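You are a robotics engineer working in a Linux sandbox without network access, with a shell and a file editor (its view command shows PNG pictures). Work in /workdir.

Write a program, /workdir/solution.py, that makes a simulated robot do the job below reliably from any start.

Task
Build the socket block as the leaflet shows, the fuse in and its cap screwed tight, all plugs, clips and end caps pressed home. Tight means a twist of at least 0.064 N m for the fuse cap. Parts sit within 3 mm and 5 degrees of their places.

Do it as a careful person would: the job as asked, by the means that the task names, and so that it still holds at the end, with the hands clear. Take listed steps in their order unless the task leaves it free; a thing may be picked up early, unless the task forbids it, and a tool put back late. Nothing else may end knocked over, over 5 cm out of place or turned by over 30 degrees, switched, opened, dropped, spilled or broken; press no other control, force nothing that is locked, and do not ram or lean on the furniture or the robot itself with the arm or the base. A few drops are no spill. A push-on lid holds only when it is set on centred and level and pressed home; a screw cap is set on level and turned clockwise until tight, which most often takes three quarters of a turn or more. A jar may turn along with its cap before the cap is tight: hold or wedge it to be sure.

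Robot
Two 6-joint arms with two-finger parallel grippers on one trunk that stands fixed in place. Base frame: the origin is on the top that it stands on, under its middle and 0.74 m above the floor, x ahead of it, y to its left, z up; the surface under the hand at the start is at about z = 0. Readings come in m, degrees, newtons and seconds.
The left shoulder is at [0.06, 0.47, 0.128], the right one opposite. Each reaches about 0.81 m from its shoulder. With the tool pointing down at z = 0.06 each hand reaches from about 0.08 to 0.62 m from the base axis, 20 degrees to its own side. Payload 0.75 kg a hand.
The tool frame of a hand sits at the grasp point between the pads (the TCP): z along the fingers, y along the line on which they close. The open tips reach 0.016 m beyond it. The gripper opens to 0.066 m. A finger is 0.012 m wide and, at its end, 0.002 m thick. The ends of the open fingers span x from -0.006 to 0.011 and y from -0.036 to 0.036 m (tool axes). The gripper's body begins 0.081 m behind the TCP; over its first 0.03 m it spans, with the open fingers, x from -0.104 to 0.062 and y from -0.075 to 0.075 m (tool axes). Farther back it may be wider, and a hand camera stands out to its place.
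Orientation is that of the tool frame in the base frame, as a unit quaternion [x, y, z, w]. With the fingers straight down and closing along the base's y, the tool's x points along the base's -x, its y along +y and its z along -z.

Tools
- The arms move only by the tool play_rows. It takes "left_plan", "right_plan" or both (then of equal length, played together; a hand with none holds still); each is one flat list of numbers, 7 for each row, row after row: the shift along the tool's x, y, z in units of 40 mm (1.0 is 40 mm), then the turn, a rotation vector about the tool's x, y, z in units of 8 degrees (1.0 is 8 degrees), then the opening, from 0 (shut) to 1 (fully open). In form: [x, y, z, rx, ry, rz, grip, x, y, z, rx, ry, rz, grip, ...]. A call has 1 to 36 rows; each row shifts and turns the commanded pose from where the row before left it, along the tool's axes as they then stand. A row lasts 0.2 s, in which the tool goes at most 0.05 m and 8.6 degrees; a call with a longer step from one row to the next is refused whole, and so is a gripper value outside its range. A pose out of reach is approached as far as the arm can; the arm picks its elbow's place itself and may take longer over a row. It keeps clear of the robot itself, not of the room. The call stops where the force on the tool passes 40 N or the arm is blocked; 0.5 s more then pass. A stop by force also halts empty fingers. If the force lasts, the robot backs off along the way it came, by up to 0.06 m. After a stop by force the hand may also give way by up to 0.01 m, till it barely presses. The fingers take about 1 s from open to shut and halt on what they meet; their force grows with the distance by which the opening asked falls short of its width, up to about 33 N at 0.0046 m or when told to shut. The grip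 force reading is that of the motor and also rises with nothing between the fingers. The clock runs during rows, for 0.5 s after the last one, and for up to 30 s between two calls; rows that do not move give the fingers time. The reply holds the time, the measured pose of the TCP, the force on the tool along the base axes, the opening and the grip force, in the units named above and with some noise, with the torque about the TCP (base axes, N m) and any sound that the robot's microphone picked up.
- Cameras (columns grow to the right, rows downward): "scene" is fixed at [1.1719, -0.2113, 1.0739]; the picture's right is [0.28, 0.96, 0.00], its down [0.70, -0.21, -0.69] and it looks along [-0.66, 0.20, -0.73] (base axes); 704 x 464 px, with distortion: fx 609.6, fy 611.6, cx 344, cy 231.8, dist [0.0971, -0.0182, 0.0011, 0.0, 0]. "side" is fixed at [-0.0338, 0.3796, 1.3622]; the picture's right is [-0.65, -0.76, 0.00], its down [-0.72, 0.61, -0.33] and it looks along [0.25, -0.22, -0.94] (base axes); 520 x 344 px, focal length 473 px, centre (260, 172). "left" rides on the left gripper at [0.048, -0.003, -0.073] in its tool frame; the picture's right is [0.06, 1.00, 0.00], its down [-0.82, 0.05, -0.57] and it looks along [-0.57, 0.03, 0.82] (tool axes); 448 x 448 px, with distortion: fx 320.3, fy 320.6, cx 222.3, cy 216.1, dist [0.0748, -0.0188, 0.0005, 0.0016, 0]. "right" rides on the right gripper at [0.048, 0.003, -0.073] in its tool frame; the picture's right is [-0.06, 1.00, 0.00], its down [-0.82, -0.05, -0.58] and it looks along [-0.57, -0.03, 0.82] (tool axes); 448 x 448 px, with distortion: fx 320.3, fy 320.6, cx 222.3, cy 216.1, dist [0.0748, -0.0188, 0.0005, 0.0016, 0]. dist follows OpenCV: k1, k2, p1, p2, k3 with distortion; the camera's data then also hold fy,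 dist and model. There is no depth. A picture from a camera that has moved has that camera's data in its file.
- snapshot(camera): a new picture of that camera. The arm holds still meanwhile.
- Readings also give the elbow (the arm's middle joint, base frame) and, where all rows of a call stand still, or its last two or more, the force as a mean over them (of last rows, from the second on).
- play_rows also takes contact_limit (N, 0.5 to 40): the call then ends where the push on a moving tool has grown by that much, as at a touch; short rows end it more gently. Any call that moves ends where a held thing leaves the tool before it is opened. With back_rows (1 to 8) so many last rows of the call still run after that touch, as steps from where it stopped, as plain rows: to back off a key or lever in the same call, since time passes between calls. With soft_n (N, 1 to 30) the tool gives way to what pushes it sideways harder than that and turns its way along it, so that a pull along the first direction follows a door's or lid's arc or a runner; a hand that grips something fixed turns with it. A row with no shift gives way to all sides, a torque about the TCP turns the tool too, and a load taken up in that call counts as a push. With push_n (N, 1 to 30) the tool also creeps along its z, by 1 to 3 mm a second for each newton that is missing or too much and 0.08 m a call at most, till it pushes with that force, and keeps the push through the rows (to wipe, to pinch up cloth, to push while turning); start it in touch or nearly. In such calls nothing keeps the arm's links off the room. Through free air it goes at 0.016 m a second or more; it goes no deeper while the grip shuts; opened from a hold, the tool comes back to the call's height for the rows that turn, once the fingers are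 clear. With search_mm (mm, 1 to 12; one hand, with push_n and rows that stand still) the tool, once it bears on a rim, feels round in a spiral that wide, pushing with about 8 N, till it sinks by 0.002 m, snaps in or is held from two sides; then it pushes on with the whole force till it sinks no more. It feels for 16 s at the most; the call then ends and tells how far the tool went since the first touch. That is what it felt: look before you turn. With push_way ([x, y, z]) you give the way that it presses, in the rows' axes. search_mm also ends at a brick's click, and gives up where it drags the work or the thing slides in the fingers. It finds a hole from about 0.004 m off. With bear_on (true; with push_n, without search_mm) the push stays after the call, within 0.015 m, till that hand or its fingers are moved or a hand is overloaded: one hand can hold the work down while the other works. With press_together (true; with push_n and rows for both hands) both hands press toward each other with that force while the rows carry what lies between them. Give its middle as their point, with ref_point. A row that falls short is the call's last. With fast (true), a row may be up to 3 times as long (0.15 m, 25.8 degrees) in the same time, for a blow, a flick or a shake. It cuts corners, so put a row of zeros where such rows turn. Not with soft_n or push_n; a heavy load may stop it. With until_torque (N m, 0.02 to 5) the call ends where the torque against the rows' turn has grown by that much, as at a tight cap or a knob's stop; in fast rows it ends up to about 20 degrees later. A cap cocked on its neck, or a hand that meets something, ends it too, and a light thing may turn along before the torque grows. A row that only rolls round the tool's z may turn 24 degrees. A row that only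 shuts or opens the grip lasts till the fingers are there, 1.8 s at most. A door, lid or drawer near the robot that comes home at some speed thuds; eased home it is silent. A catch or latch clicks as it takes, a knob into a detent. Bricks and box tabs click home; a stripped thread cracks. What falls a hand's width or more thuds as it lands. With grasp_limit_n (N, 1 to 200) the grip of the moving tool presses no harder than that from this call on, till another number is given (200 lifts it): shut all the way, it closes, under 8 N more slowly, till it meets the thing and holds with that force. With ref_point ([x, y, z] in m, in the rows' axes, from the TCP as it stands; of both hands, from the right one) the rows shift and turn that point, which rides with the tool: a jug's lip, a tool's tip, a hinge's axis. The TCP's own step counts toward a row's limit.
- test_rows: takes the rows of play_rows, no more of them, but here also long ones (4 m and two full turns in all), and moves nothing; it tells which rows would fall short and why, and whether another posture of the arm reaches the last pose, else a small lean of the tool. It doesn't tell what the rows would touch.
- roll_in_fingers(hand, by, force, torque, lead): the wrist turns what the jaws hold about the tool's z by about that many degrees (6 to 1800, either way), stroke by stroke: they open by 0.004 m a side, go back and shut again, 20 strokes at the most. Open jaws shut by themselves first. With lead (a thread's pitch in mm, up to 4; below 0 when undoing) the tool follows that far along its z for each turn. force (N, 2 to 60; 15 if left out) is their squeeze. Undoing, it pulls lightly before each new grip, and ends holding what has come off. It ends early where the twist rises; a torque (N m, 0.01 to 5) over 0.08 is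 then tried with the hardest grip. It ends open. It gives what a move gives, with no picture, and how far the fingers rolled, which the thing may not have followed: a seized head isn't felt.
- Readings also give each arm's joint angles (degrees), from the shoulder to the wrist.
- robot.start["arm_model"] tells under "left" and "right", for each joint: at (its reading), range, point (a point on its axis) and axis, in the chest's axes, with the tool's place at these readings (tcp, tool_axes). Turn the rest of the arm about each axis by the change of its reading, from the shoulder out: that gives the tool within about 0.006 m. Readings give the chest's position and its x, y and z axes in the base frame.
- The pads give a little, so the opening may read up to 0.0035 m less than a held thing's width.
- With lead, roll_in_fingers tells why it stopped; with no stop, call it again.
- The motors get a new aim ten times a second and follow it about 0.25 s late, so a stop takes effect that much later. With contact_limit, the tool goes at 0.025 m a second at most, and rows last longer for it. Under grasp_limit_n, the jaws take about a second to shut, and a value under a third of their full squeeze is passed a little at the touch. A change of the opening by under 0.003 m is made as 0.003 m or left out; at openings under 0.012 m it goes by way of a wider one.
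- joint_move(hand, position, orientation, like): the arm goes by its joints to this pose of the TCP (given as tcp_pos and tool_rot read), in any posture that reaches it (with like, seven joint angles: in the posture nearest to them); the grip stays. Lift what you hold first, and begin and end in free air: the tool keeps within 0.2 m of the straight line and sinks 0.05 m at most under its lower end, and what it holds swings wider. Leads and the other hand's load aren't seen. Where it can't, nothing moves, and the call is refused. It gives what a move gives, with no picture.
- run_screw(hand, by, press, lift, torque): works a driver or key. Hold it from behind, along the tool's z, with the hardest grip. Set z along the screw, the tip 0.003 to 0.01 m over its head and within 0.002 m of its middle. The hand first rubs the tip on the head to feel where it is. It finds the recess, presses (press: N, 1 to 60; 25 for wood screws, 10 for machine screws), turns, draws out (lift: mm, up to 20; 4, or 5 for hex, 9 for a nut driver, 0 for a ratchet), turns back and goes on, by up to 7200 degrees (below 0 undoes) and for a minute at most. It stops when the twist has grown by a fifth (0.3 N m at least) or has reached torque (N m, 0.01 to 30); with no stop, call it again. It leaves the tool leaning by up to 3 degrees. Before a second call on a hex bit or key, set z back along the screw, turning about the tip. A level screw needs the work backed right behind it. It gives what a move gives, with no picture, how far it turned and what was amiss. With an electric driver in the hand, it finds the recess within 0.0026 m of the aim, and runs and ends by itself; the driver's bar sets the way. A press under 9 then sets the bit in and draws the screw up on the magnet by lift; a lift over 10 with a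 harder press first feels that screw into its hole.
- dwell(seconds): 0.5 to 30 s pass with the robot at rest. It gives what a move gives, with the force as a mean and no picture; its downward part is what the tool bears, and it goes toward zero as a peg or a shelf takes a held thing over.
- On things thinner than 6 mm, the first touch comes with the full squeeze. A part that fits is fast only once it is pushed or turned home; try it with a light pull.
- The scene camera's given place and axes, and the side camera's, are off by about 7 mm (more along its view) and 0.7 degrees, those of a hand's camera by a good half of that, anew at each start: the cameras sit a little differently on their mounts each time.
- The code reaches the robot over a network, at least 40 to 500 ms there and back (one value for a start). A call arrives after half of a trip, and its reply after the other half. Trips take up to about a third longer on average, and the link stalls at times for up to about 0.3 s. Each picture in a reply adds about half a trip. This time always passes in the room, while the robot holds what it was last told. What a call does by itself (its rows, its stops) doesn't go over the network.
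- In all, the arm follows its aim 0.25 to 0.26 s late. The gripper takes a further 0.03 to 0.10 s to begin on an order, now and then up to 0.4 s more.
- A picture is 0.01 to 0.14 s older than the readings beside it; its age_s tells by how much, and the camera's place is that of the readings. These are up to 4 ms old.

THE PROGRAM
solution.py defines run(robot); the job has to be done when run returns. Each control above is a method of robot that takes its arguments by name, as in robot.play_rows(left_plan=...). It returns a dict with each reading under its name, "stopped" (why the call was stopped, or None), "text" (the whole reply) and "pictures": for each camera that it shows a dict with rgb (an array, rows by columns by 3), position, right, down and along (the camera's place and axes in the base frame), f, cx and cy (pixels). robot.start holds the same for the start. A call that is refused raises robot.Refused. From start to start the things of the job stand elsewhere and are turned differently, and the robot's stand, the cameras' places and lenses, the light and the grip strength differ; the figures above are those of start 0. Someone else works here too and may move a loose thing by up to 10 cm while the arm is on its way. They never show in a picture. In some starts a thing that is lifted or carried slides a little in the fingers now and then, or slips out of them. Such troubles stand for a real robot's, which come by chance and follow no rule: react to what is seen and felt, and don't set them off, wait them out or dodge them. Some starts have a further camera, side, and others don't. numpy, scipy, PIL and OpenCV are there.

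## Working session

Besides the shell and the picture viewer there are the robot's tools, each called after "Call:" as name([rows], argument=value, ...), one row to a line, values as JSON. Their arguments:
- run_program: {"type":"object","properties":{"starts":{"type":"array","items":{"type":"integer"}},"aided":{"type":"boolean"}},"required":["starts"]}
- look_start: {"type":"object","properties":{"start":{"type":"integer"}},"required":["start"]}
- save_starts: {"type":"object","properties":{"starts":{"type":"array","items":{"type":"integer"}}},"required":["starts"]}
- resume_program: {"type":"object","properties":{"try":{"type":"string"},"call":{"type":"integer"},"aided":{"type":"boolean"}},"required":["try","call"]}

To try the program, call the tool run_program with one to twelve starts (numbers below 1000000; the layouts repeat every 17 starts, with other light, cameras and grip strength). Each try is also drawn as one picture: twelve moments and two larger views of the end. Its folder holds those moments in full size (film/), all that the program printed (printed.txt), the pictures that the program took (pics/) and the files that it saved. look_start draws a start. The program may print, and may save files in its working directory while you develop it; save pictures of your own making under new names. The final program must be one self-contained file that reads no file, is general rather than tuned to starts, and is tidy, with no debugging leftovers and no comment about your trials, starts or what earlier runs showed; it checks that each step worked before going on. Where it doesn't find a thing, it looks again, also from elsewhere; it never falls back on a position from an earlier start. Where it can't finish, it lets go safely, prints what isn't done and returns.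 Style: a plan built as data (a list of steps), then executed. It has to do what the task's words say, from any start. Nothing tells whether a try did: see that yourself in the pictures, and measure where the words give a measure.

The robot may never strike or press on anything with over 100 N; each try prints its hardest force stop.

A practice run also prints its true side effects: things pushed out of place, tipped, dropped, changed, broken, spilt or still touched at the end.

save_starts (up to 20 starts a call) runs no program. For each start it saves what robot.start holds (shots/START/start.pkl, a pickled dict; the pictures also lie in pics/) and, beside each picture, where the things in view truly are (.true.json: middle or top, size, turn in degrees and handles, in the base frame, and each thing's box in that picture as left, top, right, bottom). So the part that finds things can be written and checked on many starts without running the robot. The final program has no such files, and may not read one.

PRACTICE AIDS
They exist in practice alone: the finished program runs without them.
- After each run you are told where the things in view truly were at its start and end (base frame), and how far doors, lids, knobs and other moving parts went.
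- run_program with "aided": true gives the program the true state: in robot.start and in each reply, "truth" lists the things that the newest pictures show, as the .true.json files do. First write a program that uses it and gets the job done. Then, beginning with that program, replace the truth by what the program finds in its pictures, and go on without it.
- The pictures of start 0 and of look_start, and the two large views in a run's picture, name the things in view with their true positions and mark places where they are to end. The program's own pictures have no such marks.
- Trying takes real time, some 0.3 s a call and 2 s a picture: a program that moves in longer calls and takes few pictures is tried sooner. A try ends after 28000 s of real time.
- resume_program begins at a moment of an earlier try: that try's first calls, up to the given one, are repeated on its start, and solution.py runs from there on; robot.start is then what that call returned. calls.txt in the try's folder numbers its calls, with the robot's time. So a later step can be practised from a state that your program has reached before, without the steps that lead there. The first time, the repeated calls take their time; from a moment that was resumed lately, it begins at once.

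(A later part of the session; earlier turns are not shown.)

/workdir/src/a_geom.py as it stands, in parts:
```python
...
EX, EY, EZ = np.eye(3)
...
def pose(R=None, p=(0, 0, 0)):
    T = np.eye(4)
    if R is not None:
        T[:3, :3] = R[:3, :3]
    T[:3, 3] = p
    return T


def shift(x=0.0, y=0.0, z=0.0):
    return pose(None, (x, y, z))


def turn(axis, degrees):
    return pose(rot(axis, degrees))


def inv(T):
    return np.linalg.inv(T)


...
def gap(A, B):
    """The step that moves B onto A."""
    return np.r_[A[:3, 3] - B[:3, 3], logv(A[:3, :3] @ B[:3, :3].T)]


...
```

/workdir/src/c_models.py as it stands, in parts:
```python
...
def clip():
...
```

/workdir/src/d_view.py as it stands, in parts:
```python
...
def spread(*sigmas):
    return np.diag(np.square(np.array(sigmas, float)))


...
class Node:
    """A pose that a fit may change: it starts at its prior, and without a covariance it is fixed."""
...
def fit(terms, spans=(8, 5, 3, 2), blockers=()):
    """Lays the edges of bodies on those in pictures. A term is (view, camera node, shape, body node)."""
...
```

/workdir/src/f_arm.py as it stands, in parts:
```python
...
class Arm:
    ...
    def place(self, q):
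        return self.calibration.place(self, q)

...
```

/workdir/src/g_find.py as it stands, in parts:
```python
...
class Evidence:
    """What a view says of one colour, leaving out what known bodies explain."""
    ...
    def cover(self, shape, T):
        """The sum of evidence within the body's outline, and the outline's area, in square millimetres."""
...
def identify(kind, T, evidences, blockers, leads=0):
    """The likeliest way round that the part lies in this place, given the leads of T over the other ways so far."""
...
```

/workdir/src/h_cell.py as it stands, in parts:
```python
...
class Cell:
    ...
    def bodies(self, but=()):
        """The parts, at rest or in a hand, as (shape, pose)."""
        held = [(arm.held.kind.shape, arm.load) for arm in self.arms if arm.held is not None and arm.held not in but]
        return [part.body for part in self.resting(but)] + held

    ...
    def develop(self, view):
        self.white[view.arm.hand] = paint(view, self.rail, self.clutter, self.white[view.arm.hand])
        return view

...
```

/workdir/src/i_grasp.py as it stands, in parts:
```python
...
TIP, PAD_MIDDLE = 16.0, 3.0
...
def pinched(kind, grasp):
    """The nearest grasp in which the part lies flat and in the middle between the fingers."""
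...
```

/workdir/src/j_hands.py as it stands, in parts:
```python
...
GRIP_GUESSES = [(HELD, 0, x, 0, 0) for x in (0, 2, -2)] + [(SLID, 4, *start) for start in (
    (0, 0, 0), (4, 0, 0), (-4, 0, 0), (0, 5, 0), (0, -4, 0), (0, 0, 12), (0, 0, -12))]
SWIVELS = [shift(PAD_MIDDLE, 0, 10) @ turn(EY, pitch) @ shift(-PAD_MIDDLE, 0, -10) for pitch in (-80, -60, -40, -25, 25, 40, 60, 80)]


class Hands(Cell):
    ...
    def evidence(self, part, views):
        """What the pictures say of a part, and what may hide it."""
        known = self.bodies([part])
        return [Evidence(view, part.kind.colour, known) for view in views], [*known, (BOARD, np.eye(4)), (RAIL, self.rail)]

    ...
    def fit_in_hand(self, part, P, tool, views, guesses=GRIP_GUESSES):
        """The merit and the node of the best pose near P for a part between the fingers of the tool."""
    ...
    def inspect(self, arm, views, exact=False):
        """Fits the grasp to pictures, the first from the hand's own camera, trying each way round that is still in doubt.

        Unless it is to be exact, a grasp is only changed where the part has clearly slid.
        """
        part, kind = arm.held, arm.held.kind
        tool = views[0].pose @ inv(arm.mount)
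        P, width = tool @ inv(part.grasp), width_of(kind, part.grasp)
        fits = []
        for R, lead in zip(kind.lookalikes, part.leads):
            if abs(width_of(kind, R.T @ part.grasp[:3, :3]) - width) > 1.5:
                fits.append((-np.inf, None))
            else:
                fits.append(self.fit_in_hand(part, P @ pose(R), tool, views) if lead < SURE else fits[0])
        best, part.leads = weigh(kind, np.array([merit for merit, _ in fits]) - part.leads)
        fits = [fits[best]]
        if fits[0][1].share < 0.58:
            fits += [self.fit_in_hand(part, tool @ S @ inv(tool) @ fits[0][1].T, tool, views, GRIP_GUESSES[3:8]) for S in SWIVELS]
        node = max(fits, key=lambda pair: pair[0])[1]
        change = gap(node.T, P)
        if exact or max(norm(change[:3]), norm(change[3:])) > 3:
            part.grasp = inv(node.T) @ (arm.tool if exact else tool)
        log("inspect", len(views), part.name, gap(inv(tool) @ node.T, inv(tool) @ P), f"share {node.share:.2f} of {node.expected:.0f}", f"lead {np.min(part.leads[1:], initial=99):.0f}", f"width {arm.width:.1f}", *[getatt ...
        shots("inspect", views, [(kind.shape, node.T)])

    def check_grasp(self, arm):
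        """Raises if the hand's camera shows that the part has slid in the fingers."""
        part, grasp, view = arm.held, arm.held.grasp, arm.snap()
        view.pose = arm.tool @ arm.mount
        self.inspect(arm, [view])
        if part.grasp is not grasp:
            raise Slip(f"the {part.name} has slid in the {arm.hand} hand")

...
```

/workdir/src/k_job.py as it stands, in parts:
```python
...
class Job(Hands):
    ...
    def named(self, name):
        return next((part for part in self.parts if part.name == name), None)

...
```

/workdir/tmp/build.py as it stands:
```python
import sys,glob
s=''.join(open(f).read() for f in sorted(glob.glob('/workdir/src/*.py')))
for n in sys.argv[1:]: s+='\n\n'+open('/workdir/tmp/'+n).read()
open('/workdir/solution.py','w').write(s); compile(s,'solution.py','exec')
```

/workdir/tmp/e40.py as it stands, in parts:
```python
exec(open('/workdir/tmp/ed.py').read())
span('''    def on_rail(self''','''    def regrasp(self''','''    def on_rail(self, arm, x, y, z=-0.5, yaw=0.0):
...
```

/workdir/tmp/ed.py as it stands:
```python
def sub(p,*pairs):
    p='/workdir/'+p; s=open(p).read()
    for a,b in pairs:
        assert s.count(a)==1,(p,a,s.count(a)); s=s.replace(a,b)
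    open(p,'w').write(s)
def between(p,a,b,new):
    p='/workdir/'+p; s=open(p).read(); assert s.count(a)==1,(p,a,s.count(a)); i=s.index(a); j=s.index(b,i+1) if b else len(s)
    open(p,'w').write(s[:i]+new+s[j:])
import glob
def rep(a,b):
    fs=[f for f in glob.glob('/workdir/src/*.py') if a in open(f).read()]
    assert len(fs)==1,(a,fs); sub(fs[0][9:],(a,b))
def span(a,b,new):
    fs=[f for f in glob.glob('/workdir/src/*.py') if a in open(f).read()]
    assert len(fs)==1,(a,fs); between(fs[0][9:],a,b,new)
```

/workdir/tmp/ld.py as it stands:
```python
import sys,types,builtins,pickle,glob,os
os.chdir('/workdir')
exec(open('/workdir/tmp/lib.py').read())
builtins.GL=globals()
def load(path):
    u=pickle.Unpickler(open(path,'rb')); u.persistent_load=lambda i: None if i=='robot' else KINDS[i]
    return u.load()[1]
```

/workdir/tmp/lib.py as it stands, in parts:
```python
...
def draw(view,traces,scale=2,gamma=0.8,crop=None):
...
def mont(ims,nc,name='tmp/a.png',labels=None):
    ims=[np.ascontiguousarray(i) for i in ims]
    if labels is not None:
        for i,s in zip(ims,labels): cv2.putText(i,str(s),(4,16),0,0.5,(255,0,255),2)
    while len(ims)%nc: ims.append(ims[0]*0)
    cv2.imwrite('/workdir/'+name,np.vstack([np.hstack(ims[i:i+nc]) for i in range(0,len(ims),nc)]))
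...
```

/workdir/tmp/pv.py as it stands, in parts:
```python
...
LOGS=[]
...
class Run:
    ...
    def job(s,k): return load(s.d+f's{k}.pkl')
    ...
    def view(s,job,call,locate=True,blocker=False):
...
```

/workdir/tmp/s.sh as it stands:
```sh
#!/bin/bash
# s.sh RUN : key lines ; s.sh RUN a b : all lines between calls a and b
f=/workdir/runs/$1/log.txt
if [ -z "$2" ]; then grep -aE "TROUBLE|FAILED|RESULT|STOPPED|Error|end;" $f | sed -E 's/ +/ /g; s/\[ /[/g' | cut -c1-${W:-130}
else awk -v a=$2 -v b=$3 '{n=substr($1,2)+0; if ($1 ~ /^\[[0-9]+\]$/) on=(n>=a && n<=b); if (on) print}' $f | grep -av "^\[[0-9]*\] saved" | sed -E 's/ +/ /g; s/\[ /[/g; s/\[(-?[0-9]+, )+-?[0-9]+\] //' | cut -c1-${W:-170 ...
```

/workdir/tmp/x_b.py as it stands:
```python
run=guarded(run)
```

```bash
cd /workdir && cat src/f_arm.py src/h_cell.py
```

```text
# ---------------------------------------------------------------- one arm

OPEN = 66.0


def read_pose(reply, hand):
    return pose(Rotation.from_quat(reply[hand + "_tool_rot"]).as_matrix(), 1000 * np.array(reply[hand + "_tcp_pos"], float))


class Arm:
    """Drives one arm in joint space, against the play that friction gives each joint."""
    PLAY = np.array([0.14, 0.52, 0.44, 0.13, 0.21, 0.19])
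    PLAY_PER_LOAD = np.array([0, 0.08, 0, 0, 0, 0])
    SAG_PER_LOAD = np.array([0, -0.19, -0.1, -0.6, -0.5, 0])
    STIFFNESS = np.array([0.75, 4.6, 3.96, 0.175, 0.65, 0.18])
    WAIST = 76.2

    def __init__(self, robot, hand, calibration):
        start = robot.start
        self.robot, self.hand, self.calibration = robot, hand, calibration
        self.index, self.side = HANDS.index(hand), 1 if hand == "left" else -1
        self.chain = Chain(start["arm_model"][hand], pose(np.array(start["chest axes"], float).T,
                                                          1000 * np.array(start["chest position"], float)))
        self.limits = self.chain.limits + (6, -6)
        self.limits[0], self.limits[2, 0], self.limits[4, 0] = (2 - self.WAIST, self.WAIST - 2), 14, 14
        self.sounds, self.partner = collections.Counter(), None
        self.note(start)
        self.command, self.opening = self.reading, OPEN
        self.centre, self.slack = np.zeros(6), self.PLAY
        view = View(start["pictures"][hand])
        self.given_mount = inv(self.reading) @ view.read
        self.mount = find_mount(view, self.given_mount, self.width).T
        self.held, self.parked = None, False
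        self.calls = np.inf

    def take(self, reply):
        """Takes in the reply to a move; returns why the robot stopped, or None."""
        for arm in (self, self.partner):
            arm.hear(reply)
            arm.note(reply)
        stopped = reply["stopped"] or next((key for key in reply if "out of reach" in key), None)
        if stopped:
            log("STOPPED", self.hand, stopped)
            self.lose_aim()
        self.check_hold("left the tool" in str(stopped))
        self.partner.check_hold()
        return stopped

    def hear(self, reply):
        self.sounds.update(re.findall("snap|pop", str(reply.get("heard"))))

    @property
    def snaps(self):
        """How many more parts have been heard to snap in than to pop out."""
        return self.sounds["snap"] - self.sounds["pop"]

    def note(self, reply):
        self.reply = reply
        self.reading = read_pose(reply, self.hand)
        self.q = self.chain.inverse(self.reading)
        self.width = 1000 * reply[self.hand + "_width"]

    @property
    def tool(self):
        return self.place(self.q)

    @property
    def load(self):
        """The pose of the part in the hand."""
        return self.tool @ inv(self.held.grasp)

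    def place(self, q):
        return self.calibration.place(self, q)

    def solve(self, T):
        """The joint readings for a true pose of the tool; NaN where the arm cannot take it."""
        q = self.calibration.solve(self, T)
        inside = ((q > self.limits[:, 0]) & (q < self.limits[:, 1])).all(-1) & self.chain.allows(q)
        return np.where(inside[..., None], q, np.nan)

    def offset(self, q, way):
        """How far the joints' aim must lie from q for them to get there going this way."""
        loads = self.chain.loads(q)
        return self.centre + self.SAG_PER_LOAD * loads + way * (self.slack + self.PLAY_PER_LOAD * np.abs(loads))

    def send(self, commands):
        """Plays commanded poses, one row each; returns why the robot stopped, or None."""
        rows, poses, last = [], [], self.command
        for T in commands:
            step = gap(T, last)
            count = max(1, int(np.ceil(max(norm(step[:3]) / 48, norm(step[3:]) / 8.3))))
            for goal in [moved(last, step * (k + 1) / count) for k in range(count)]:
                local = inv(last) @ goal
                rows.append([*local[:3, 3] / 40, *logv(local) / 8, self.opening / OPEN])
                poses.append(goal)
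                last = goal
        for k in range(0, len(rows), 36):
            plan = [float(v) for row in rows[k:k + 36] for v in row]
            reply = self.robot.play_rows(**{self.hand + "_plan": plan})
            self.command, self.calls = poses[k:k + 36][-1], self.calls + 1
            stopped = self.take(reply)
            if stopped:
                return stopped
        return None

    def check_hold(self, gone=False):
        """Raises if a part has left the shut fingers."""
        part = self.held
        if part is not None and self.opening == 0 and (gone or self.width < 0.55 * 2 * part.kind.half.min()):
            part.lose(self.load)
            self.held = None
            raise Slip(f"the {part.name} slipped out of the {self.hand} hand")

    def lose_aim(self):
        """Notes that the robot may have changed the aims of both arms by itself."""
        for arm in (self, self.partner):
            arm.command, arm.calls, arm.centre = arm.reading, np.inf, np.zeros(6)

    def regain_aim(self):
        """Tells the robot its aim outright, as the errors of relative rows add up over the calls; for free air only."""
        T = self.chain.forward(self.q + self.offset(self.q, 0) - self.centre)[0]
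        with contextlib.suppress(self.robot.Refused):
            reply = self.robot.joint_move(hand=self.hand, position=(T[:3, 3] / 1000).tolist(), like=self.reply[self.hand + "_joint angles"],
                                          orientation=Rotation.from_matrix(T[:3, :3]).as_quat().tolist())
            self.command, self.calls, self.centre = T, 0, np.zeros(6)
            self.take(reply)

    def follow(self, path, still=0, force=None, against_play=1):
        """Takes the joints along a path, pressing with a force in newtons if one is given.

        against_play tells which joints are helped over their friction. After a move through free air the
        joints' offsets are measured anew.
        """
        commands, anchor = [], self.q
        for q in path:
            anchor = np.clip(anchor, q - 0.12, q + 0.12)
            way = against_play * (q - anchor) / 0.12
            aim = q + self.offset(q, way) + (0 if force is None else self.lead(q, force))
            aim[0] = np.clip(aim[0], -self.WAIST, self.WAIST)
            commands.append(self.chain.forward(aim)[0])
        self.parked = False
        stopped = self.send(commands + commands[-1:] * still)
        note(way=way, force=force, goal=path[-1])
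        if force is None and not stopped:
            error = np.clip(path[-1] - self.q, -1, 1)
            self.centre = np.clip(0.95 * self.centre + 0.6 * error, -1.3, 1.3)
            self.slack = np.clip(self.slack + 0.06 * way * error, 0.5 * self.PLAY, 2 * self.PLAY)
        return stopped

    def lead(self, q, force):
        """How far the joints' aim must lie ahead of them for the tool to press with this force."""
        local = self.calibration.base[:3, :3].T @ force
        return np.degrees(self.chain.jacobian(q)[:3].T @ local) / 1000 / self.STIFFNESS

    def bear_down(self, path, force):
        """Presses hard; the shoulder, which has the most friction, is led ahead so that it gives way together with the elbow."""
        return self.follow(np.add(path, (0, 0.45, 0, 0, 0, 0)), 1, force, np.array([1, 0, 0, 1, 1, 1]))

    def grip(self, opening):
        self.opening = float(np.clip(opening, 12.5, OPEN)) if opening else 0.0
        self.send([self.command])

    def spaced(self, stops, pace=40.0, twist=8.0):
        """Joint angles along straight joint moves through the stops, at most pace apart."""
        path = []
        for a, b in zip(stops, stops[1:]):
            T = self.chain.forward(np.linspace(a, b, 7))[0]
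            steps = np.array([gap(B, A) for A, B in zip(T, T[1:])])
            count = 6 * max(np.linalg.norm(steps[:, :3], axis=1).max() / pace, np.linalg.norm(steps[:, 3:], axis=1).max() / twist)
            path += list(np.linspace(a, b, int(count) + 2)[1:])

    def line(self, T, pace=10.0):
        """Joint angles along a straight move of the tool, as far as the arm reaches."""
        start = self.tool
        step = gap(T, start)
        if norm(step[3:]) > 30:
            raise Trouble(f"the {self.hand} hand is not turned as it should be")
        count = int(max(norm(step[:3]) / pace, norm(step[3:]) / 5)) + 1
        path = self.calibration.solve(self, np.array([moved(start, step * (k + 1) / count) for k in range(count)]))
        path = path[np.cumsum(~(path[:, 2] > 8)) == 0]
        return path if len(path) else np.array([self.q])

    def settle(self, T, tolerance=0.6, tries=5, slack=(1, 1, 1)):
        """Brings the tool onto T by small corrections, unless something holds it back; slack widens the tolerance by axis."""
        before, last, centre = np.inf, None, self.centre
        for k in range(tries):
            error = gap(T, self.tool)
            if max(norm(error[:3] / slack), 0.5 * norm(error[3:])) < tolerance * (1 + 0.15 * k):
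                break
            if k > 1 and norm(error[:3]) > max(2.5, 0.8 * before) and error[:3] @ last[:3] > 0.8 * before ** 2:
                log("  BLOCKED", self.hand, error, self.reply[self.hand + "_ft_force"])
                self.centre = centre
                self.relax()
                return False
            before, last = norm(error[:3]), error
            if self.follow(self.line(T, 40)):
                return False
        return True

    def ease(self, T, tolerance):
        """Takes the tool straight to T where it may meet something; returns whether the way was free."""
        return not self.follow(self.line(T, 8)) and self.settle(T, tolerance, 3)

    def relax(self):
        self.follow([self.q], force=np.zeros(3))

    def solids(self, q=None):
        """The gripper and the forearm as obstacles."""
        q = self.q if q is None else q
        T = self.place(q)
        base = self.calibration.frames(self.calibration.state[self.index])[0]
        points = apply(base, self.chain.forward(q)[1])
        out = [solid.at(T) for solid in make_gripper(round(self.width))]
        for a, b in ((points[1], points[2]), (points[2], points[4])):
            out.append(Solid(corners((-45, -45, -40), (45, 45, norm(b - a) + 30))).at(pose(axes(b - a, np.cross(EZ, b - a)), a)))
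        return out

    def snap(self):
        """A picture from the hand camera, with the fingers masked, and the joint readings that go with it."""
        reply = self.robot.snapshot(camera=self.hand)
        self.hear(reply)
        self.partner.hear(reply)
        view = View(reply["pictures"][self.hand])
        view.blockers = [] if self.partner.parked else [(Hand(self.partner.width), self.partner.tool)]
        view.arm, view.q, view.opening = self, self.chain.inverse(view.read @ inv(self.given_mount)), self.width
        view.mask_fingers(self.mount, self.width)
        self.q = view.q
        return view


# ---------------------------------------------------------------- the work cell: seeing and moving

# Where the left camera looks (x, y) and which way it faces; the right one mirrors that.
SURVEY = ((180, 420, 150), (120, 180, 120), (-120, 180, 90), (0, 180, 60), (-60, 300, 0), (-120, 90, 0), (0, 420, -60),
          (180, 420, -90), (-120, 420, -90), (60, 150, -90), (120, 300, -180))
RAIL_PLAY = np.array([1.6, 1.4, 0.6])


@functools.lru_cache(maxsize=None)
def gripper_skin(width, sweep=0.0):
    """Points on the gripper, and the room that each needs beyond the fingertips'."""
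    solids = make_gripper(width, sweep)
    spacings = (4, 13, 4, 13, 22, 18, 40)
    skins = [solid.skin(spacing) for solid, spacing in zip(solids, spacings)]
    return np.concatenate(skins), np.concatenate([np.full(len(s), min(0.4 * (d - 4), 7)) for s, d in zip(skins, spacings)])


class Part:
    """One part of the kit: T is its pose where it rests, grasp the tool's pose in its frame while it is held.

    leads tells how strongly the pictures so far speak against each other way round that it might lie.
    It is placed once it is in its slot, and fast once it is home there.
    """

    def __init__(self, name):
        self.name, self.kind = name, KINDS[name]
        self.T = self.grasp = self.last = self.carrier = self.place = None
        self.placed = self.fast = False
        self.leads = np.zeros(len(self.kind.lookalikes))
        self.failures, self.retries, self.turned = [], 0, 0

    @property
    def body(self):
        return self.kind.shape, self.T

    def solids(self):
        return [solid.at(self.T) for solid in self.kind.shape.solids]

    def lose(self, T):
        """Notes that the part was last at T and is no longer known to be anywhere."""
        self.last, self.T, self.leads = T[:3, 3], None, 0 * self.leads
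        self.placed = self.fast = False


class Cell:
    """Both arms, and what is known of the table."""

    def __init__(self, robot):
        self.robot = robot
        self.calibration = Calibration(find_base(View(robot.start["pictures"]["scene"])))
        self.arms = [Arm(robot, hand, self.calibration) for hand in HANDS]
        self.arms[0].partner, self.arms[1].partner = self.arms[::-1]
        self.rail = np.eye(4)
        self.parts, self.surveys = [], 0
        self.white = dict.fromkeys(HANDS)
        self.clutter = make_surroundings() + [solid.at(self.calibration.base) for solid in make_robot_feet()]

    def resting(self, but=()):
        return [part for part in self.parts if part.T is not None and part not in but]

    def obstacles(self, arm=None, but=()):
        """All that stands on the table, and the other arm if one is named."""
        solids = BOARD.solids + [solid.at(self.rail) for solid in RAIL.solids] + self.clutter
        return sum((part.solids() for part in self.resting(but)), solids + (arm.partner.solids() if arm else []))

    def bodies(self, but=()):
        """The parts, at rest or in a hand, as (shape, pose)."""
        held = [(arm.held.kind.shape, arm.load) for arm in self.arms if arm.held is not None and arm.held not in but]
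        return [part.body for part in self.resting(but)] + held

    def room(self, arm, path, solids):
        """The clearance of the hand and its load at each of the joint angles."""
        points, pad = gripper_skin(round(max(arm.width, arm.opening)))
        if arm.held is not None:
            load = apply(inv(arm.held.grasp), arm.held.kind.skin)
            points, pad = np.r_[points, load], np.r_[pad, np.zeros(len(load))]
        return np.where(arm.chain.allows(path), (clearance(apply(arm.place(path), points), solids) - pad).min(-1), -1)

    def detours(self, arm, tools, many):
        """Yields stops to go by between two poses of the tool, the plainest first."""
        yield []
        for lift in (25, 60, 110, 170):
            a, b = (arm.solve(shift(z=tools[:, 2, 3].max() + lift - T[2, 3]) @ T) for T in tools)
            yield from ([a], [b], [a, b])
        (a, b), rest = arm.solve(tools @ shift(z=-60)), self.rest(arm)
        yield from ([a], [b], [a, b], [rest], [a, rest], [rest, b], [a, rest, b])
        for steps in np.random.default_rng(0).uniform((-90, -90, 0), (90, 90, 150), (150 * many, 2, 3)):
            yield [arm.solve(shift(*step) @ T @ shift(z=-25)) for step, T in zip(steps, tools)]

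    def route(self, arm, goal, margin=14, many=False):
        """Stops of a free way from the arm's joints to the goal's, or None."""
        solids = self.obstacles(arm)
        ends = np.array([arm.q, goal])
        tools = arm.place(ends)
        wanted = np.minimum(self.room(arm, ends, solids) - 1, margin)
        for vias in self.detours(arm, tools, many):
            stops = [arm.q, *vias, goal]
            if not np.isnan(stops).any():
                path = arm.spaced(stops, 16, 7)
                away = np.linalg.norm(arm.place(path)[:, None, :3, 3] - tools[:, :3, 3], axis=2)
                if (self.room(arm, path, solids) > np.minimum((wanted + 0.15 * away).min(1), margin)).all():
                    return stops
        return None

    def travel(self, arm, goal, still=1):
        """Takes an arm to joint angles through free air; the other arm makes way if it can."""
        if np.isnan(goal).any():
            raise Trouble(f"the {arm.hand} arm does not reach")
        for _ in range(2):
            if arm.calls > 10:
                arm.regain_aim()
            stops, other = self.route(arm, goal), arm.partner
            if stops is None and not other.parked and other.held is None and self.route(other, self.rest(other)):
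                self.park(other)
                stops = self.route(arm, goal)
            stops = stops or self.route(arm, goal, 14, True) or self.route(arm, goal, 5, True)
            if stops is None:
                raise Trouble(f"no free way for the {arm.hand} arm")
            if arm.follow(arm.spaced(stops), still):
                raise Trouble(f"the {arm.hand} arm met something")
            if np.abs(arm.q - goal).max() < 4:
                return
            log("ADRIFT", arm.hand, arm.q - goal)
            arm.calls = np.inf
        raise Trouble(f"the {arm.hand} arm does not get where it is sent")

    def rest(self, arm):
        return np.array([-22.0 * arm.side, -88, 80, 0, 98, 0])

    def park(self, arm):
        if not arm.parked:
            self.travel(arm, self.rest(arm), 0)
            arm.parked = True

    def register(self, view, guess=None, wide=False):
        """Fits the picture's camera to the board and the rail, from what the readings lead one to expect."""
        node, H = self.calibration.camera(view.arm, view.q)
        blockers = self.bodies()
        if wide:
            guess = find_camera(view, node.T, node.cov, [(BOARD, np.eye(4)), (RAIL, self.rail)], blockers).T
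        node.T = node.T if guess is None else guess
        node.rail = Node(self.rail, spread(0.4, 0.4, 0.01, 0.01, 0.01, 0.12))
        fit([(view, node, BOARD, Node(np.eye(4))), (view, node, RAIL, node.rail)], (6, 4, 3, 2), blockers)
        error = gap(node.T, node.prior)
        node.surprise = float(np.sqrt(error @ node.info @ error))
        node.trusted = node.support > 25 and node.share > 0.45 and node.surprise < 6
        return node, H

    def recapture(self, view):
        """Registers a picture on the guess that the board has been pushed; None if that does not explain it."""
        cov = self.calibration.cov.copy()
        self.calibration.loosen(8, 1.0)
        node, H = self.register(view, wide=True)
        log("recapture", node, gap(node.T, node.prior))
        if node.trusted and node.share > 0.6:
            return node, H
        self.calibration.cov = cov
        return None

    def locate(self, view, guess=None):
        """Sets the picture's camera pose, and learns from it."""
        node, H = self.register(view)
        if guess is not None:
            node = max(node, self.register(view, guess)[0], key=lambda n: n.support * n.trusted)
        elif node.expected > 150 and not node.trusted:
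            node, H = self.recapture(view) or (node, H)
        if node.trusted:
            self.calibration.learn(node, H)
        if node.trusted and guess is None and node.rail.share > 0.5:
            x, y, yaw = np.clip(gap(node.rail.T, np.eye(4))[[0, 1, 5]], -RAIL_PLAY, RAIL_PLAY)
            self.rail = shift(x, y) @ turn(EZ, yaw)
        view.node, view.pose = node, node.T if node.trusted else node.prior
        return view

    def develop(self, view):
        self.white[view.arm.hand] = paint(view, self.rail, self.clutter, self.white[view.arm.hand])
        return view

    def calibrate(self, views):
        """Finds the arms' errors from pictures of which no camera pose is known yet, the clearest first."""
        found = [(view, self.register(view, wide=True)[0]) for view in views]
        found.sort(key=lambda pair: -pair[1].share * min(pair[1].support, 300))
        for view, node in found:
            self.locate(view, node.T)
        for _ in range(2):
            self.calibration.forget()
            for view, _ in found:
                self.locate(view, view.pose)

    def sights(self, arm, point, distance, leans):
        """Joint angles that show the point above the fingertips, with the ways that the camera faces and the tool's leans."""
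        ray = apply(arm.mount, distance * unit(np.array([0, -0.28, 1])))
        bearings, leans = np.array(list(itertools.product(range(-180, 180, 10), leans))).T
        T = np.tile(np.eye(4), (len(leans), 1, 1))
        T[:, :3, :3] = spins(2, bearings) @ spins(1, -leans) @ DOWN
        T[:, :3, 3] = point - T[:, :3, :3] @ ray
        q = arm.solve(T)
        reached = ~np.isnan(q).any(1)
        return q[reached], bearings[reached], leans[reached]

    def look_from(self, arm, choices):
        """A picture from the first of these joint angles that is free, or None."""
        solids = self.obstacles(arm)
        for q in itertools.islice((q for q in choices if self.room(arm, q, solids) > 14), 25):
            if self.route(arm, q) is not None:
                self.travel(arm, q, 2)
                return arm.snap()
        return None

    def look(self, arm, point, distance, bearing, lean=0):
        arm.opening = OPEN
        q, bearings, leans = self.sights(arm, np.asarray(point, float), distance, (0, 15, -15, 30, 45))
        return self.look_from(arm, q[np.argsort(np.abs(wrap(bearings - bearing)) + 3 * np.abs(leans - lean))])

    def survey(self):
        """Pictures of the whole table from both hands, each time from other sides."""
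        views, aside = [], (0, 35, -35)[self.surveys % 3]
        self.surveys += 1
        for arm in self.arms:
            self.park(arm.partner)
            views += filter(None, [self.look(arm, (x, y * arm.side, BOARD_TOP), 340, (bearing + aside) * arm.side, -15) for x, y, bearing in SURVEY])
            self.park(arm)
        self.calibrate(views)
        return [self.develop(view) for view in views]

    def find_all(self, parts, views):
        for part in parts:
            found = search(part.kind, views, self.bodies())
            part.T = found.T if found and found.quality > 1.3 else None
        for part in parts:
            if part.T is not None:
                known = self.bodies([part])
                evidences = clearest([Evidence(view, part.kind.colour, known) for view in views], part.T[:3, 3], norm(part.kind.half), 8)
                part.T = identify(part.kind, part.T, evidences, [*known, (BOARD, np.eye(4))]).T
```

```bash
cd /workdir && W=170 tmp/s.sh 027_start29 1185 1230; ls runs/027_start29/*.pkl | head -30; cat tmp/sw.py
```

```text
[1190] confirm outlet tester [-1.27 1.39 -0.03 -0. -0.01 -0.1 ] <fill 0.71 edges 0.85/159 q 2.41 lead 20>
[1190] plan outlet tester 4.4 [('pick', 'right', 0), ('pass', 'right', 55), ('fit', 'left', 0)]
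[1192] before grasp outlet tester [0.25 0.1 0.31 0.04 0.02 -0.11] <fill 0.72 edges 0.91/94 q 2.54 lead 0> <cam 0.71/168 ok 0.9>
[1196] at grasp outlet tester [-0.26 0.16 0.08 0.06 0.03 0.1 ] sweep 7.0 width 49.9
[1197] closed 34.9 of 35.8 [-0.57 -0.83 -0.04 -0.18 0.3 0.1 ]
[1199] inspect 1 outlet tester [1.06 -1.92 1.2 -0.22 45.95 0.01] share 0.71 of 68 lead 20 width 34.9 <cam 0.70/105 ok 1.3>
[1199] plan outlet tester 12.9 [('pass', 'right', 45), ('put', 'left', 0), ('pick', 'right', 0), ('pass', 'right', 52), ('fit', 'left', 0)]
[1202] inspect 1 outlet tester [-0.87 0.32 3.21 0.11 -2.14 -0.13] share 0.61 of 71 lead 20 width 34.9 <cam 0.00/0 UNTRUSTED 0.0>
[1204] hand over outlet tester [-0.8 -0.53 0.94 -0.33 0.17 -0.14] share 0.35 of 79 <cam 0.64/196 ok 0.4> [0.35, 0.28, 0.35, 0.26, 0.32]
[1208] STOPPED left stopped in row 1 (left hand): the held thing left the tool; the commanded pose is now the measured one
[1209] at grasp outlet tester [1.69 -0.99 -8.06 0.63 0.71 0.09] sweep 4.5 width 41.5
[1210] TROUBLE Trouble('the left hand did not get the outlet tester') 
[1210] plan outlet tester 12.0 [('put', 'right', 44), ('pick', 'right', 15), ('pass', 'right', 36), ('fit', 'left', 0)]
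[1215] inspect 1 outlet tester [-5.41 0.35 -5.27 0.09 45.13 0.09] share 0.69 of 62 lead 20 width 34.9 <cam 0.00/0 UNTRUSTED 0.0>
[1216] HEARD pop
[1216] STOPPED right stopped in row 9 (right hand): the arm was blocked (hand on something outside); the commanded pose is now the measured one
[1217] STOPPED right stopped in row 4 (right hand): the arm was blocked (hand on something outside); the commanded pose is now the measured one
[1218] BLOCKED right [-11.2 -9.64 -65.7 -7.52 4.3 0.14] [-15.1, -24.8, 23.5]
[1220] HEARD snap
[1222] lowered outlet tester [10.52 8.84 61.45 6.7 -6.99 0.29]
[1223] STOPPED right stopped in row 1 (right hand): the force on the tool passed its limit at 40 N (the readings are from after the stop); the commanded pose is now the m
[1224] STOPPED right right hand out of reach, approached as far as the arm can
runs/027_start29/s-1.pkl
runs/027_start29/s0.pkl
runs/027_start29/s1.pkl
runs/027_start29/s10.pkl
runs/027_start29/s11.pkl
runs/027_start29/s12.pkl
runs/027_start29/s13.pkl
runs/027_start29/s14.pkl
runs/027_start29/s15.pkl
runs/027_start29/s16.pkl
runs/027_start29/s17.pkl
runs/027_start29/s18.pkl
runs/027_start29/s2.pkl
runs/027_start29/s3.pkl
runs/027_start29/s4.pkl
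runs/027_start29/s5.pkl
runs/027_start29/s6.pkl
runs/027_start29/s7.pkl
runs/027_start29/s8.pkl
runs/027_start29/s9.pkl
runs/027_start29/trace.pkl
import sys,glob,re
import numpy as np
def vec(s): return [np.array(x.split(),float) for x in re.findall(r'\[([-\d\. e]+)\]',s)]
n=0
for f in sorted(sum((glob.glob(f'/workdir/runs/{r}_*/log.txt') for r in sys.argv[1:]),[])):
    for l in open(f,errors='ignore'):
        b=l.split('] ',1)[-1]
        if b.startswith('inspect'):
            n+=1; v=vec(b)[0]
            if np.linalg.norm(v[3:])>14 or np.linalg.norm(v[:3])>7: print(f.split('/')[-2],re.sub(' +',' ',l.strip())[:115])
print(n)
```

```bash
cd /workdir && export OMP_NUM_THREADS=1 && cat > tmp/d1.py <<'EOF'
exec(open('/workdir/tmp/pv.py').read())
r=Run('027_start29'); job=r.job(11)
part=job.named('outlet tester'); arm=job.arms[1]
print([c for c in r.pics if 1185<c<1216])
vs=[r.view(job,c) for c in r.pics if 1185<c<=1190]
ev,bl=job.evidence(part,vs); f=identify(part.kind,part.T,ev,bl); print(f,gap(f.T,part.T)); part.T=f.T
r.view(job,1192)
q=[t for t in r.trace if t['call']<=1197 and t['hand']=='right'][-1]['q']
part.grasp=pinched(part.kind,inv(part.T)@arm.place(q)); part.T=None; arm.held=part
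print(np.round(part.grasp,2))
v=r.view(job,1199)
tool=v.pose@inv(arm.mount); P=tool@inv(part.grasp)
e=Evidence(v,part.kind.colour,job.bodies([part]))
def show(name,res):
    m,n=res; print(name,round(m,1),np.round(gap(inv(tool)@n.T,inv(tool)@P),1),f'{n.share:.2f}/{n.expected:.0f}',np.round(e.cover(part.kind.shape,n.T)))
    return n
ns=[show('plain',job.fit_in_hand(part,P,tool,[v]))]
for S in SWIVELS: ns.append(show('sw',job.fit_in_hand(part,tool@S@inv(tool)@ns[0].T,tool,[v],GRIP_GUESSES[3:8])))
exec(open('/workdir/tmp/lib.py').read())
import inspect as I
print(open('/workdir/tmp/lib.py').read()[:1500])
pickle.dump((v,[n.T for n in ns]),open('/workdir/tmp/d1.pkl','wb')) if 0 else None
EOF
python3 tmp/build.py dev.py x_b.py; python3 tmp/d1.py
```

```text
[1188, 1190, 1192, 1199, 1202, 1204, 1215]
<fill 0.00 edges 0.00/0 q 0.00 lead 0> [ 0.  0.  0. -0.  0.  0.]
[[  1.    -0.    -0.01 354.  ]
 [ -0.01  -0.    -1.    10.84]
 [  0.     1.    -0.    -9.75]
 [  0.     0.     0.     1.  ]]
plain -0.0 [ 0.  0.  0. -0.  0.  0.] 0.00/0 [0. 0.]
sw -4.0 [ 289.5    0.  -355.9   -0.   -80.     0. ] 0.00/0 [0. 0.]
sw -4.0 [ 173.7    0.  -311.8   -0.   -60.     0. ] 0.00/0 [0. 0.]
sw -4.0 [  79.9    0.  -230.6    0.   -40.    -0. ] 0.00/0 [0. 0.]
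sw -4.0 [  31.1   -0.  -151.3   -0.   -25.     0. ] 0.00/0 [0. 0.]
sw -15.4 [ 42.5  -0.  164.1  -0.   27.4   0. ] 0.08/35 [-2129.  2138.]
sw -10.9 [ 87.7  -0.3 228.8   0.   40.2   0. ] 0.13/26 [-1930.  1932.]
sw -6.5 [187.2  -0.1 308.6   0.   60.7   0. ] 0.31/29 [1514. 1827.]
sw -0.8 [300.   -0.9 346.9   0.1  79.9   0.1] 0.52/27 [1007. 2080.]
import glob,pickle,json,time,sys,os
for f in sorted(glob.glob('/workdir/src/*.py')): exec(compile(open(f).read(),f,'exec'))
np.set_printoptions(precision=2,suppress=True,linewidth=170)
def draw(view,traces,scale=2,gamma=0.8,crop=None):
    im=(255*(np.clip(view.image,0,255)/255)**gamma).astype(np.uint8)[:,:,::-1]
    im=cv2.resize(im,None,fx=scale,fy=scale,interpolation=cv2.INTER_CUBIC)
    for t in traces:
        for p,o,s in zip(t.pixels,t.offset,t.strength):
            c=(0,255,0) if s>0 and abs(o)<0.8 else (0,255,255) if s>0 and abs(o)<2 else (0,0,255)
            q=(p+0.5)*scale-0.5
            cv2.circle(im,(int(round(q[0]*8)),int(round(q[1]*8))),8 if scale>=2 else 5,c,-1,cv2.LINE_AA,3)
    if crop is not None:
        c,r=crop; im=cv2.getRectSubPix(im,(int(2*r*scale),int(2*r*scale)),(float(c[0]*scale),float(c[1]*scale)))
    return im
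def mont(ims,nc,name='tmp/a.png',labels=None):
    ims=[np.ascontiguousarray(i) for i in ims]
    if labels is not None:
        for i,s in zip(ims,labels): cv2.putText(i,str(s),(4,16),0,0.5,(255,0,255),2)
    while len(ims)%nc: ims.append(ims[0]*0)
    cv2.imwrite('/workdir/'+name,np.vstack([np.hstack(ims[i:i+nc]) for i in range(0,len(ims),nc)]))
class Counted:
    """makes Shape.count repeatable for finite differences"""
    def __init__(s,build): s.build=build; s.counts=None
    def __call__(s,P,fresh=False):
        orig=Shape.count
        if fresh or s.counts is None:
            s.counts=[]
            def c(self,l): n=orig(self,
```

```bash
cd /workdir && export OMP_NUM_THREADS=1 && sed -i 's/^ev,bl=job.evidence.*$/part.T=None; f=search(part.kind,vs,job.bodies()); print(f); part.T=f.T/; /open(.\/workdir\/tmp\/lib.py.).read()\[:1500\]/d; /^exec(open(.\/workdir\/tmp\/lib.py/d' tmp/d1.py && python3 tmp/d1.py;  W=170 tmp/s.sh 027_start29 1140 1190
```

```text
[1188, 1190, 1192, 1199, 1202, 1204, 1215]
<fill 0.71 edges 0.85/159 q 2.41 lead 15>
[[ 0.   -1.   -0.    0.  ]
 [-0.    0.   -1.    7.42]
 [ 1.    0.   -0.   -3.41]
 [ 0.    0.    0.    1.  ]]
plain 0.0 [ 0.2 -0.9  1.5 -0.  10.5  0. ] 0.38/87 [ 664. 2096.]
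sw -13.3 [  0.9  -0.7   3.1   0.  -68.8   0.2] 0.33/137 [ 649. 2167.]
sw -12.9 [  5.6  -1.    3.5  -0.1 -48.3   0.1] 0.34/134 [ 392. 2279.]
sw -5.1 [ -1.2  -0.3  10.    0.  -30.7   0.1] 0.41/112 [1071. 2204.]
sw -13.8 [  0.4  -0.9   6.5  -0.  -17.   -0.2] 0.31/95 [ 894. 2107.]
sw 4.8 [ 3.  -1.5  2.8 -0.2 35.7 -0. ] 0.47/80 [ 669. 2053.]
sw 6.9 [-4.5 -1.1  3.8 -0.2 51.5  0.1] 0.74/34 [1100. 1635.]
sw 5.7 [ 3.  -1.5  3.4 -0.1 68.7 -0.1] 0.60/56 [ 945. 1724.]
sw 4.5 [-1.6 -1.  -0.6 -0.1 91.1  0.1] 0.43/69 [ 542. 1815.]
[1141] hover [0. 0.] [-0.06 -0.17 1.46 0.06 0.01 -0.15]
[1142] feel 0 [0.43 -0.47 1.15 -0.05 -0.11 0.2 ] [2.0, 3.1, 3.5]
[1143] feel 2 [-0.46 -0.86 -1.96 -0.05 0.12 0.19] [-0.1, -0.8, 4.3]
[1144] feel 4 [0.43 -0.76 -5.59 -0.28 0.12 0.19] [-7.5, -11.4, 0.9]
[1145] push 10 [0.12 0.2 -0.18 -0.06 0.23 -0.16] [5.65 7.73 9.9 ] [0. 0.] bend 49
[1146] push 10 [0.1 0.4 -0.19 -0.17 -0.11 0.06] [8.24 10.85 13.4 ] [0. 0.] bend 49
[1147] push 13 [0.32 0.4 -0.26 0.17 0. 0.06] [7.83 11.85 16.6 ] [0. 0.] bend 49
[1148] push 17 [0.12 0.3 -0.36 0.17 0. 0.06] [8.74 10.15 15.9 ] [0. 0.] bend 49
[1149] HEARD snap
[1149] push 20 [0.51 -0.01 -1.38 -0.06 -0.11 0.06] [0.31 -1.5 11.6 ] [0. 0.] bend 49
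[1150] pressed clip True [0.87 -0.59 -1.39 -0.06 -0.11 0.06]
[1158] measure clip [-1.13 -0.01 1.38 -0.72 -0.37 0.07] edges 0.84/94 at [46.3 -75.33 27.9 ] 90.1 rail [-0.67 0.73 0.02]
[1158] RESULT clip True [-0.7 -0.33 -0. -0.78 -0.48 0.13]
[1158] === step 12 outlet tester t 1906.5
[1163] measure white outlet [0.13 -0.75 -0.01 -0.16 0. -0.15] edges 0.94/191 at [-0.55 76.09 37.85] -90.2 rail [-0.63 0.66 0.06]
[1167] confirm outlet tester [-6.12 -0.67 -0.3 -0.36 -0.18 -0.16] <fill 0.55 edges 0.88/164 q 2.30 lead 16>
[1167] plan outlet tester 10.2 [('pick', 'left', 26), ('put', 'left', 30), ('pick', 'right', 0), ('pass', 'right', 55), ('fit', 'left', 0)]
[1169] before grasp outlet tester [-0.02 -0.05 0.03 -0.14 0.39 -0.12] <fill 0.71 edges 0.91/100 q 2.53 lead 0> <cam 0.92/190 ok 1.3>
[1171] at grasp outlet tester [0.8 0.02 -0.25 -0.04 0.26 -0.18] sweep 4.0 width 44.0
[1172] closed 34.9 of 35.8 [1.48 0.44 0.32 0.13 -0.07 0.02]
[1174] inspect 1 outlet tester [0.63 0.05 -0.03 0. 0.22 -0.08] share 0.86 of 110 lead 16 width 34.9 <cam 0.86/116 ok 0.7>
[1174] plan outlet tester 9.0 [('put', 'left', 30), ('pick', 'right', 0), ('pass', 'right', 55), ('fit', 'left', 0)]
[1178] inspect 1 outlet tester [0.69 0.08 3.11 -0.01 3.75 -0.2 ] share 0.87 of 104 lead 16 width 34.9 <cam 0.73/173 ok 0.5>
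[1183] lowered outlet tester [0.12 -0.48 0.7 -0.29 0.14 -0.03]
[1190] confirm outlet tester [-1.27 1.39 -0.03 -0. -0.01 -0.1 ] <fill 0.71 edges 0.85/159 q 2.41 lead 20>
[1190] plan outlet tester 4.4 [('pick', 'right', 0), ('pass', 'right', 55), ('fit', 'left', 0)]
```

```bash
cd /workdir && export OMP_NUM_THREADS=1 && cat tmp/ld.py | head -30; cat >> tmp/d1.py <<'EOF'
def wire(v,shape,T,scale=2):
    im=cv2.resize((255*(np.clip(v.image,0,255)/255)**0.8).astype(np.uint8)[:,:,::-1],None,fx=scale,fy=scale,interpolation=cv2.INTER_CUBIC)
    tr=fit([(v,Node(v.pose),shape,Node(T,spread(*[0.01]*6)))],(2,),[])
    return draw(v,tr)
mont([wire(v,part.kind.shape,T) for T in (P,ns[0].T)],2)
EOF
python3 tmp/d1.py >/dev/null
```

```text
import sys,types,builtins,pickle,glob,os
os.chdir('/workdir')
exec(open('/workdir/tmp/lib.py').read())
builtins.GL=globals()
def load(path):
    u=pickle.Unpickler(open(path,'rb')); u.persistent_load=lambda i: None if i=='robot' else KINDS[i]
    return u.load()[1]
```

View /workdir/tmp/a.png

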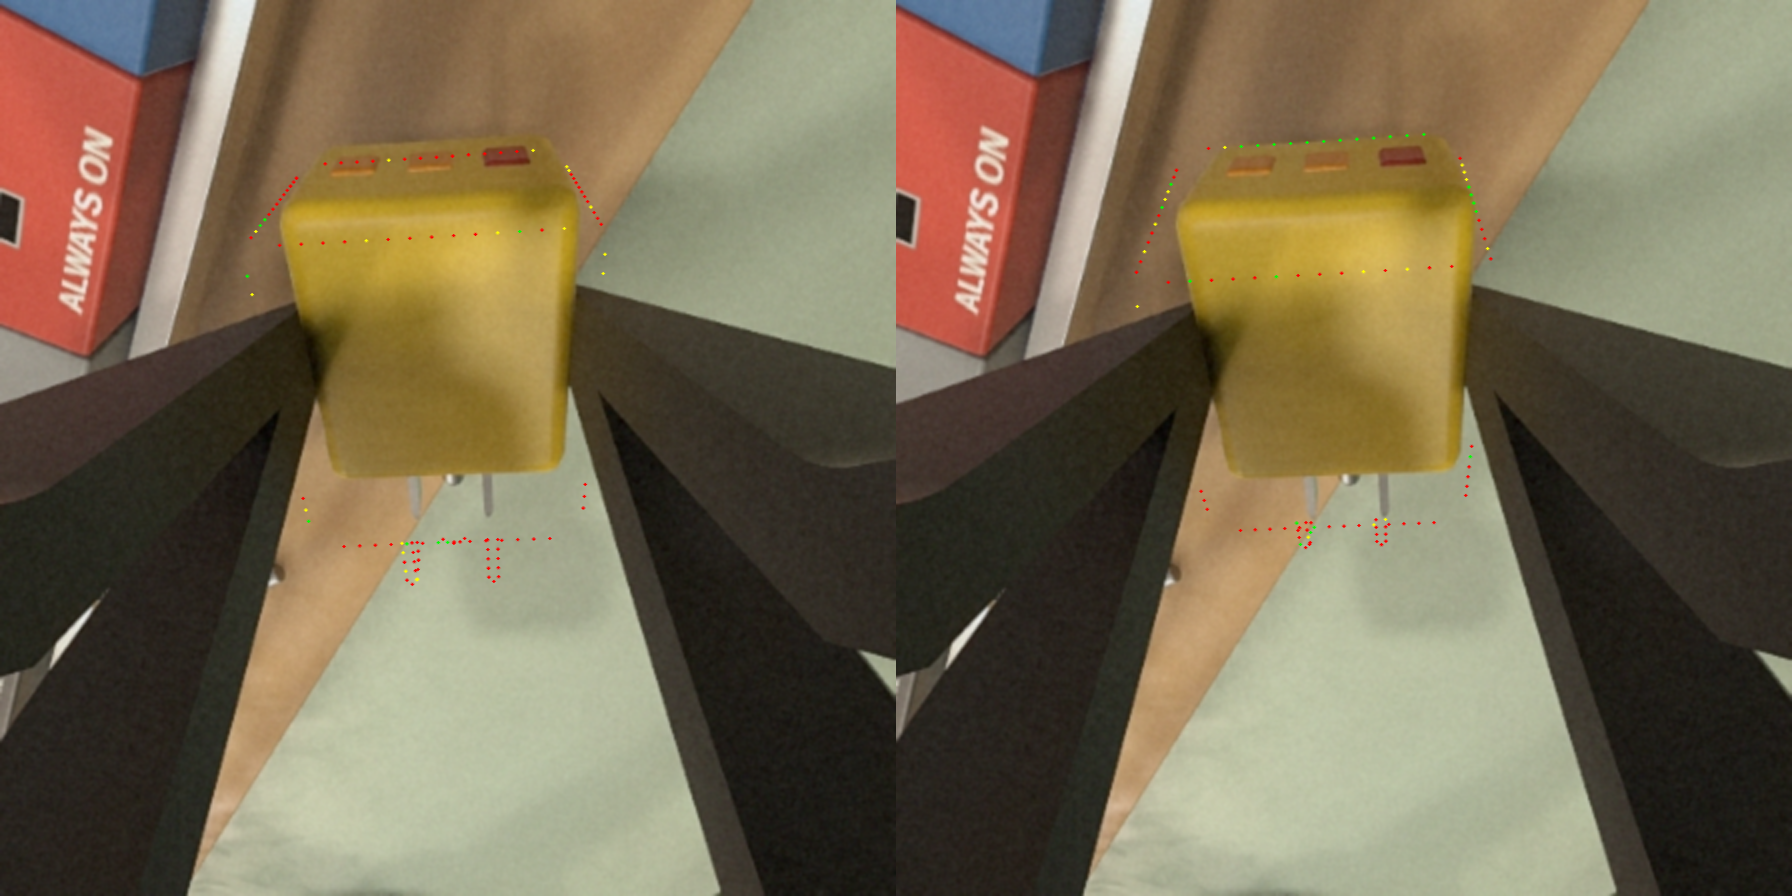

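```bash
cd /workdir && export OMP_NUM_THREADS=1 && cat > tmp/e1.py <<'EOF'
exec(open('/workdir/tmp/ed.py').read())
rep('''SWIVELS = [shift(PAD_MIDDLE, 0, 10) @ turn(EY, pitch) @ shift(-PAD_MIDDLE, 0, -10) for pitch in (-80, -60, -40, -25, 25, 40, 60, 80)]
''','''# The ways in which a part may have slid or swivelled farther than that.
ASKEW = [shift(x, 0, z) for x, z in ((0, 10), (0, 17), (9, 0), (-9, 0), (8, 9), (-8, 9))] + [
    shift(PAD_MIDDLE, 0, 10) @ turn(EY, pitch) @ shift(-PAD_MIDDLE, 0, -10) for pitch in (-80, -60, -40, -25, 25, 40, 60, 80)]
''')
rep('''        fits = [fits[best]]
        if fits[0][1].share < 0.58:
            fits += [self.fit_in_hand(part, tool @ S @ inv(tool) @ fits[0][1].T, tool, views, GRIP_GUESSES[3:8]) for S in SWIVELS]
        node = max(fits, key=lambda pair: pair[0])[1]
''','''        merit, node = fits[best]
        if node.share < 0.62:
            evidences, P_best = self.evidence(part, views)[0], P @ pose(kind.lookalikes[best])
            fits = [(merit + 4, node), *(self.fit_in_hand(part, tool @ S @ inv(tool) @ P_best, tool, views, GRIP_GUESSES[3:8]) for S in ASKEW)]
            node = max(fits, key=lambda pair: pair[0] + 0.04 * sum(e.cover(kind.shape, pair[1].T)[0] for e in evidences))[1]
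''')
rep('''        self.inspect(arm, [view])
''','''        self.inspect(arm, [self.develop(view)])
''')
EOF
python3 tmp/e1.py; cat > tmp/d2.py <<'EOF'
exec(open('/workdir/tmp/d1.py').read().split("tool=v.pose")[0])
import time; t=time.time()
job.inspect(arm,[v]); print(LOGS[-1],time.time()-t)
for c in (1202,1215):
    v=r.view(job,c); job.inspect(arm,[v]); print(LOGS[-1])
EOF
python3 tmp/d2.py; grep -n "def weigh" -A6 src/g_find.py; grep -n "lookalikes" src/c_models.py
```

```text
[1188, 1190, 1192, 1199, 1202, 1204, 1215]
<fill 0.71 edges 0.85/159 q 2.41 lead 15>
[[ 0.   -1.   -0.    0.  ]
 [-0.    0.   -1.    7.42]
 [ 1.    0.   -0.   -3.41]
 [ 0.    0.    0.    1.  ]]
inspect 1 outlet tester [   3.62    0.1     8.67  124.26   -0.07 -129.95] share 0.80 of 69 lead 15 width 34.9 <cam 0.72/106 ok> 1.193120002746582
inspect 1 outlet tester [ 0.14 -0.04 -0.18 -0.11 -0.17  0.11] share 0.73 of 69 lead 15 width 34.9 <cam 0.00/0 UNTRUSTED>
inspect 1 outlet tester [ 2.45 -0.12  1.26 -0.07  7.06  0.04] share 0.73 of 77 lead 15 width 34.9 <cam 0.00/0 UNTRUSTED>
275:def weigh(kind, merits):
276-    """The best of the ways round that a part may lie, and its lead over each way as counted from it."""
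277-    best, ways = int(np.argmax(merits)), kind.lookalikes
278-    others = [next((m for m, S in zip(merits, ways) if kind.agree(ways[best] @ R, S)), -np.inf) for R in ways]
279-    return best, np.minimum(merits[best] - np.array(others), 2 * SURE)
280-
281-
106:        self.lookalikes = []
108:            if np.abs(np.abs(R) @ self.half - self.half).max() < 5 and not any(self.agree(R, S) for S in self.lookalikes):
109:                self.lookalikes.append(R)
```

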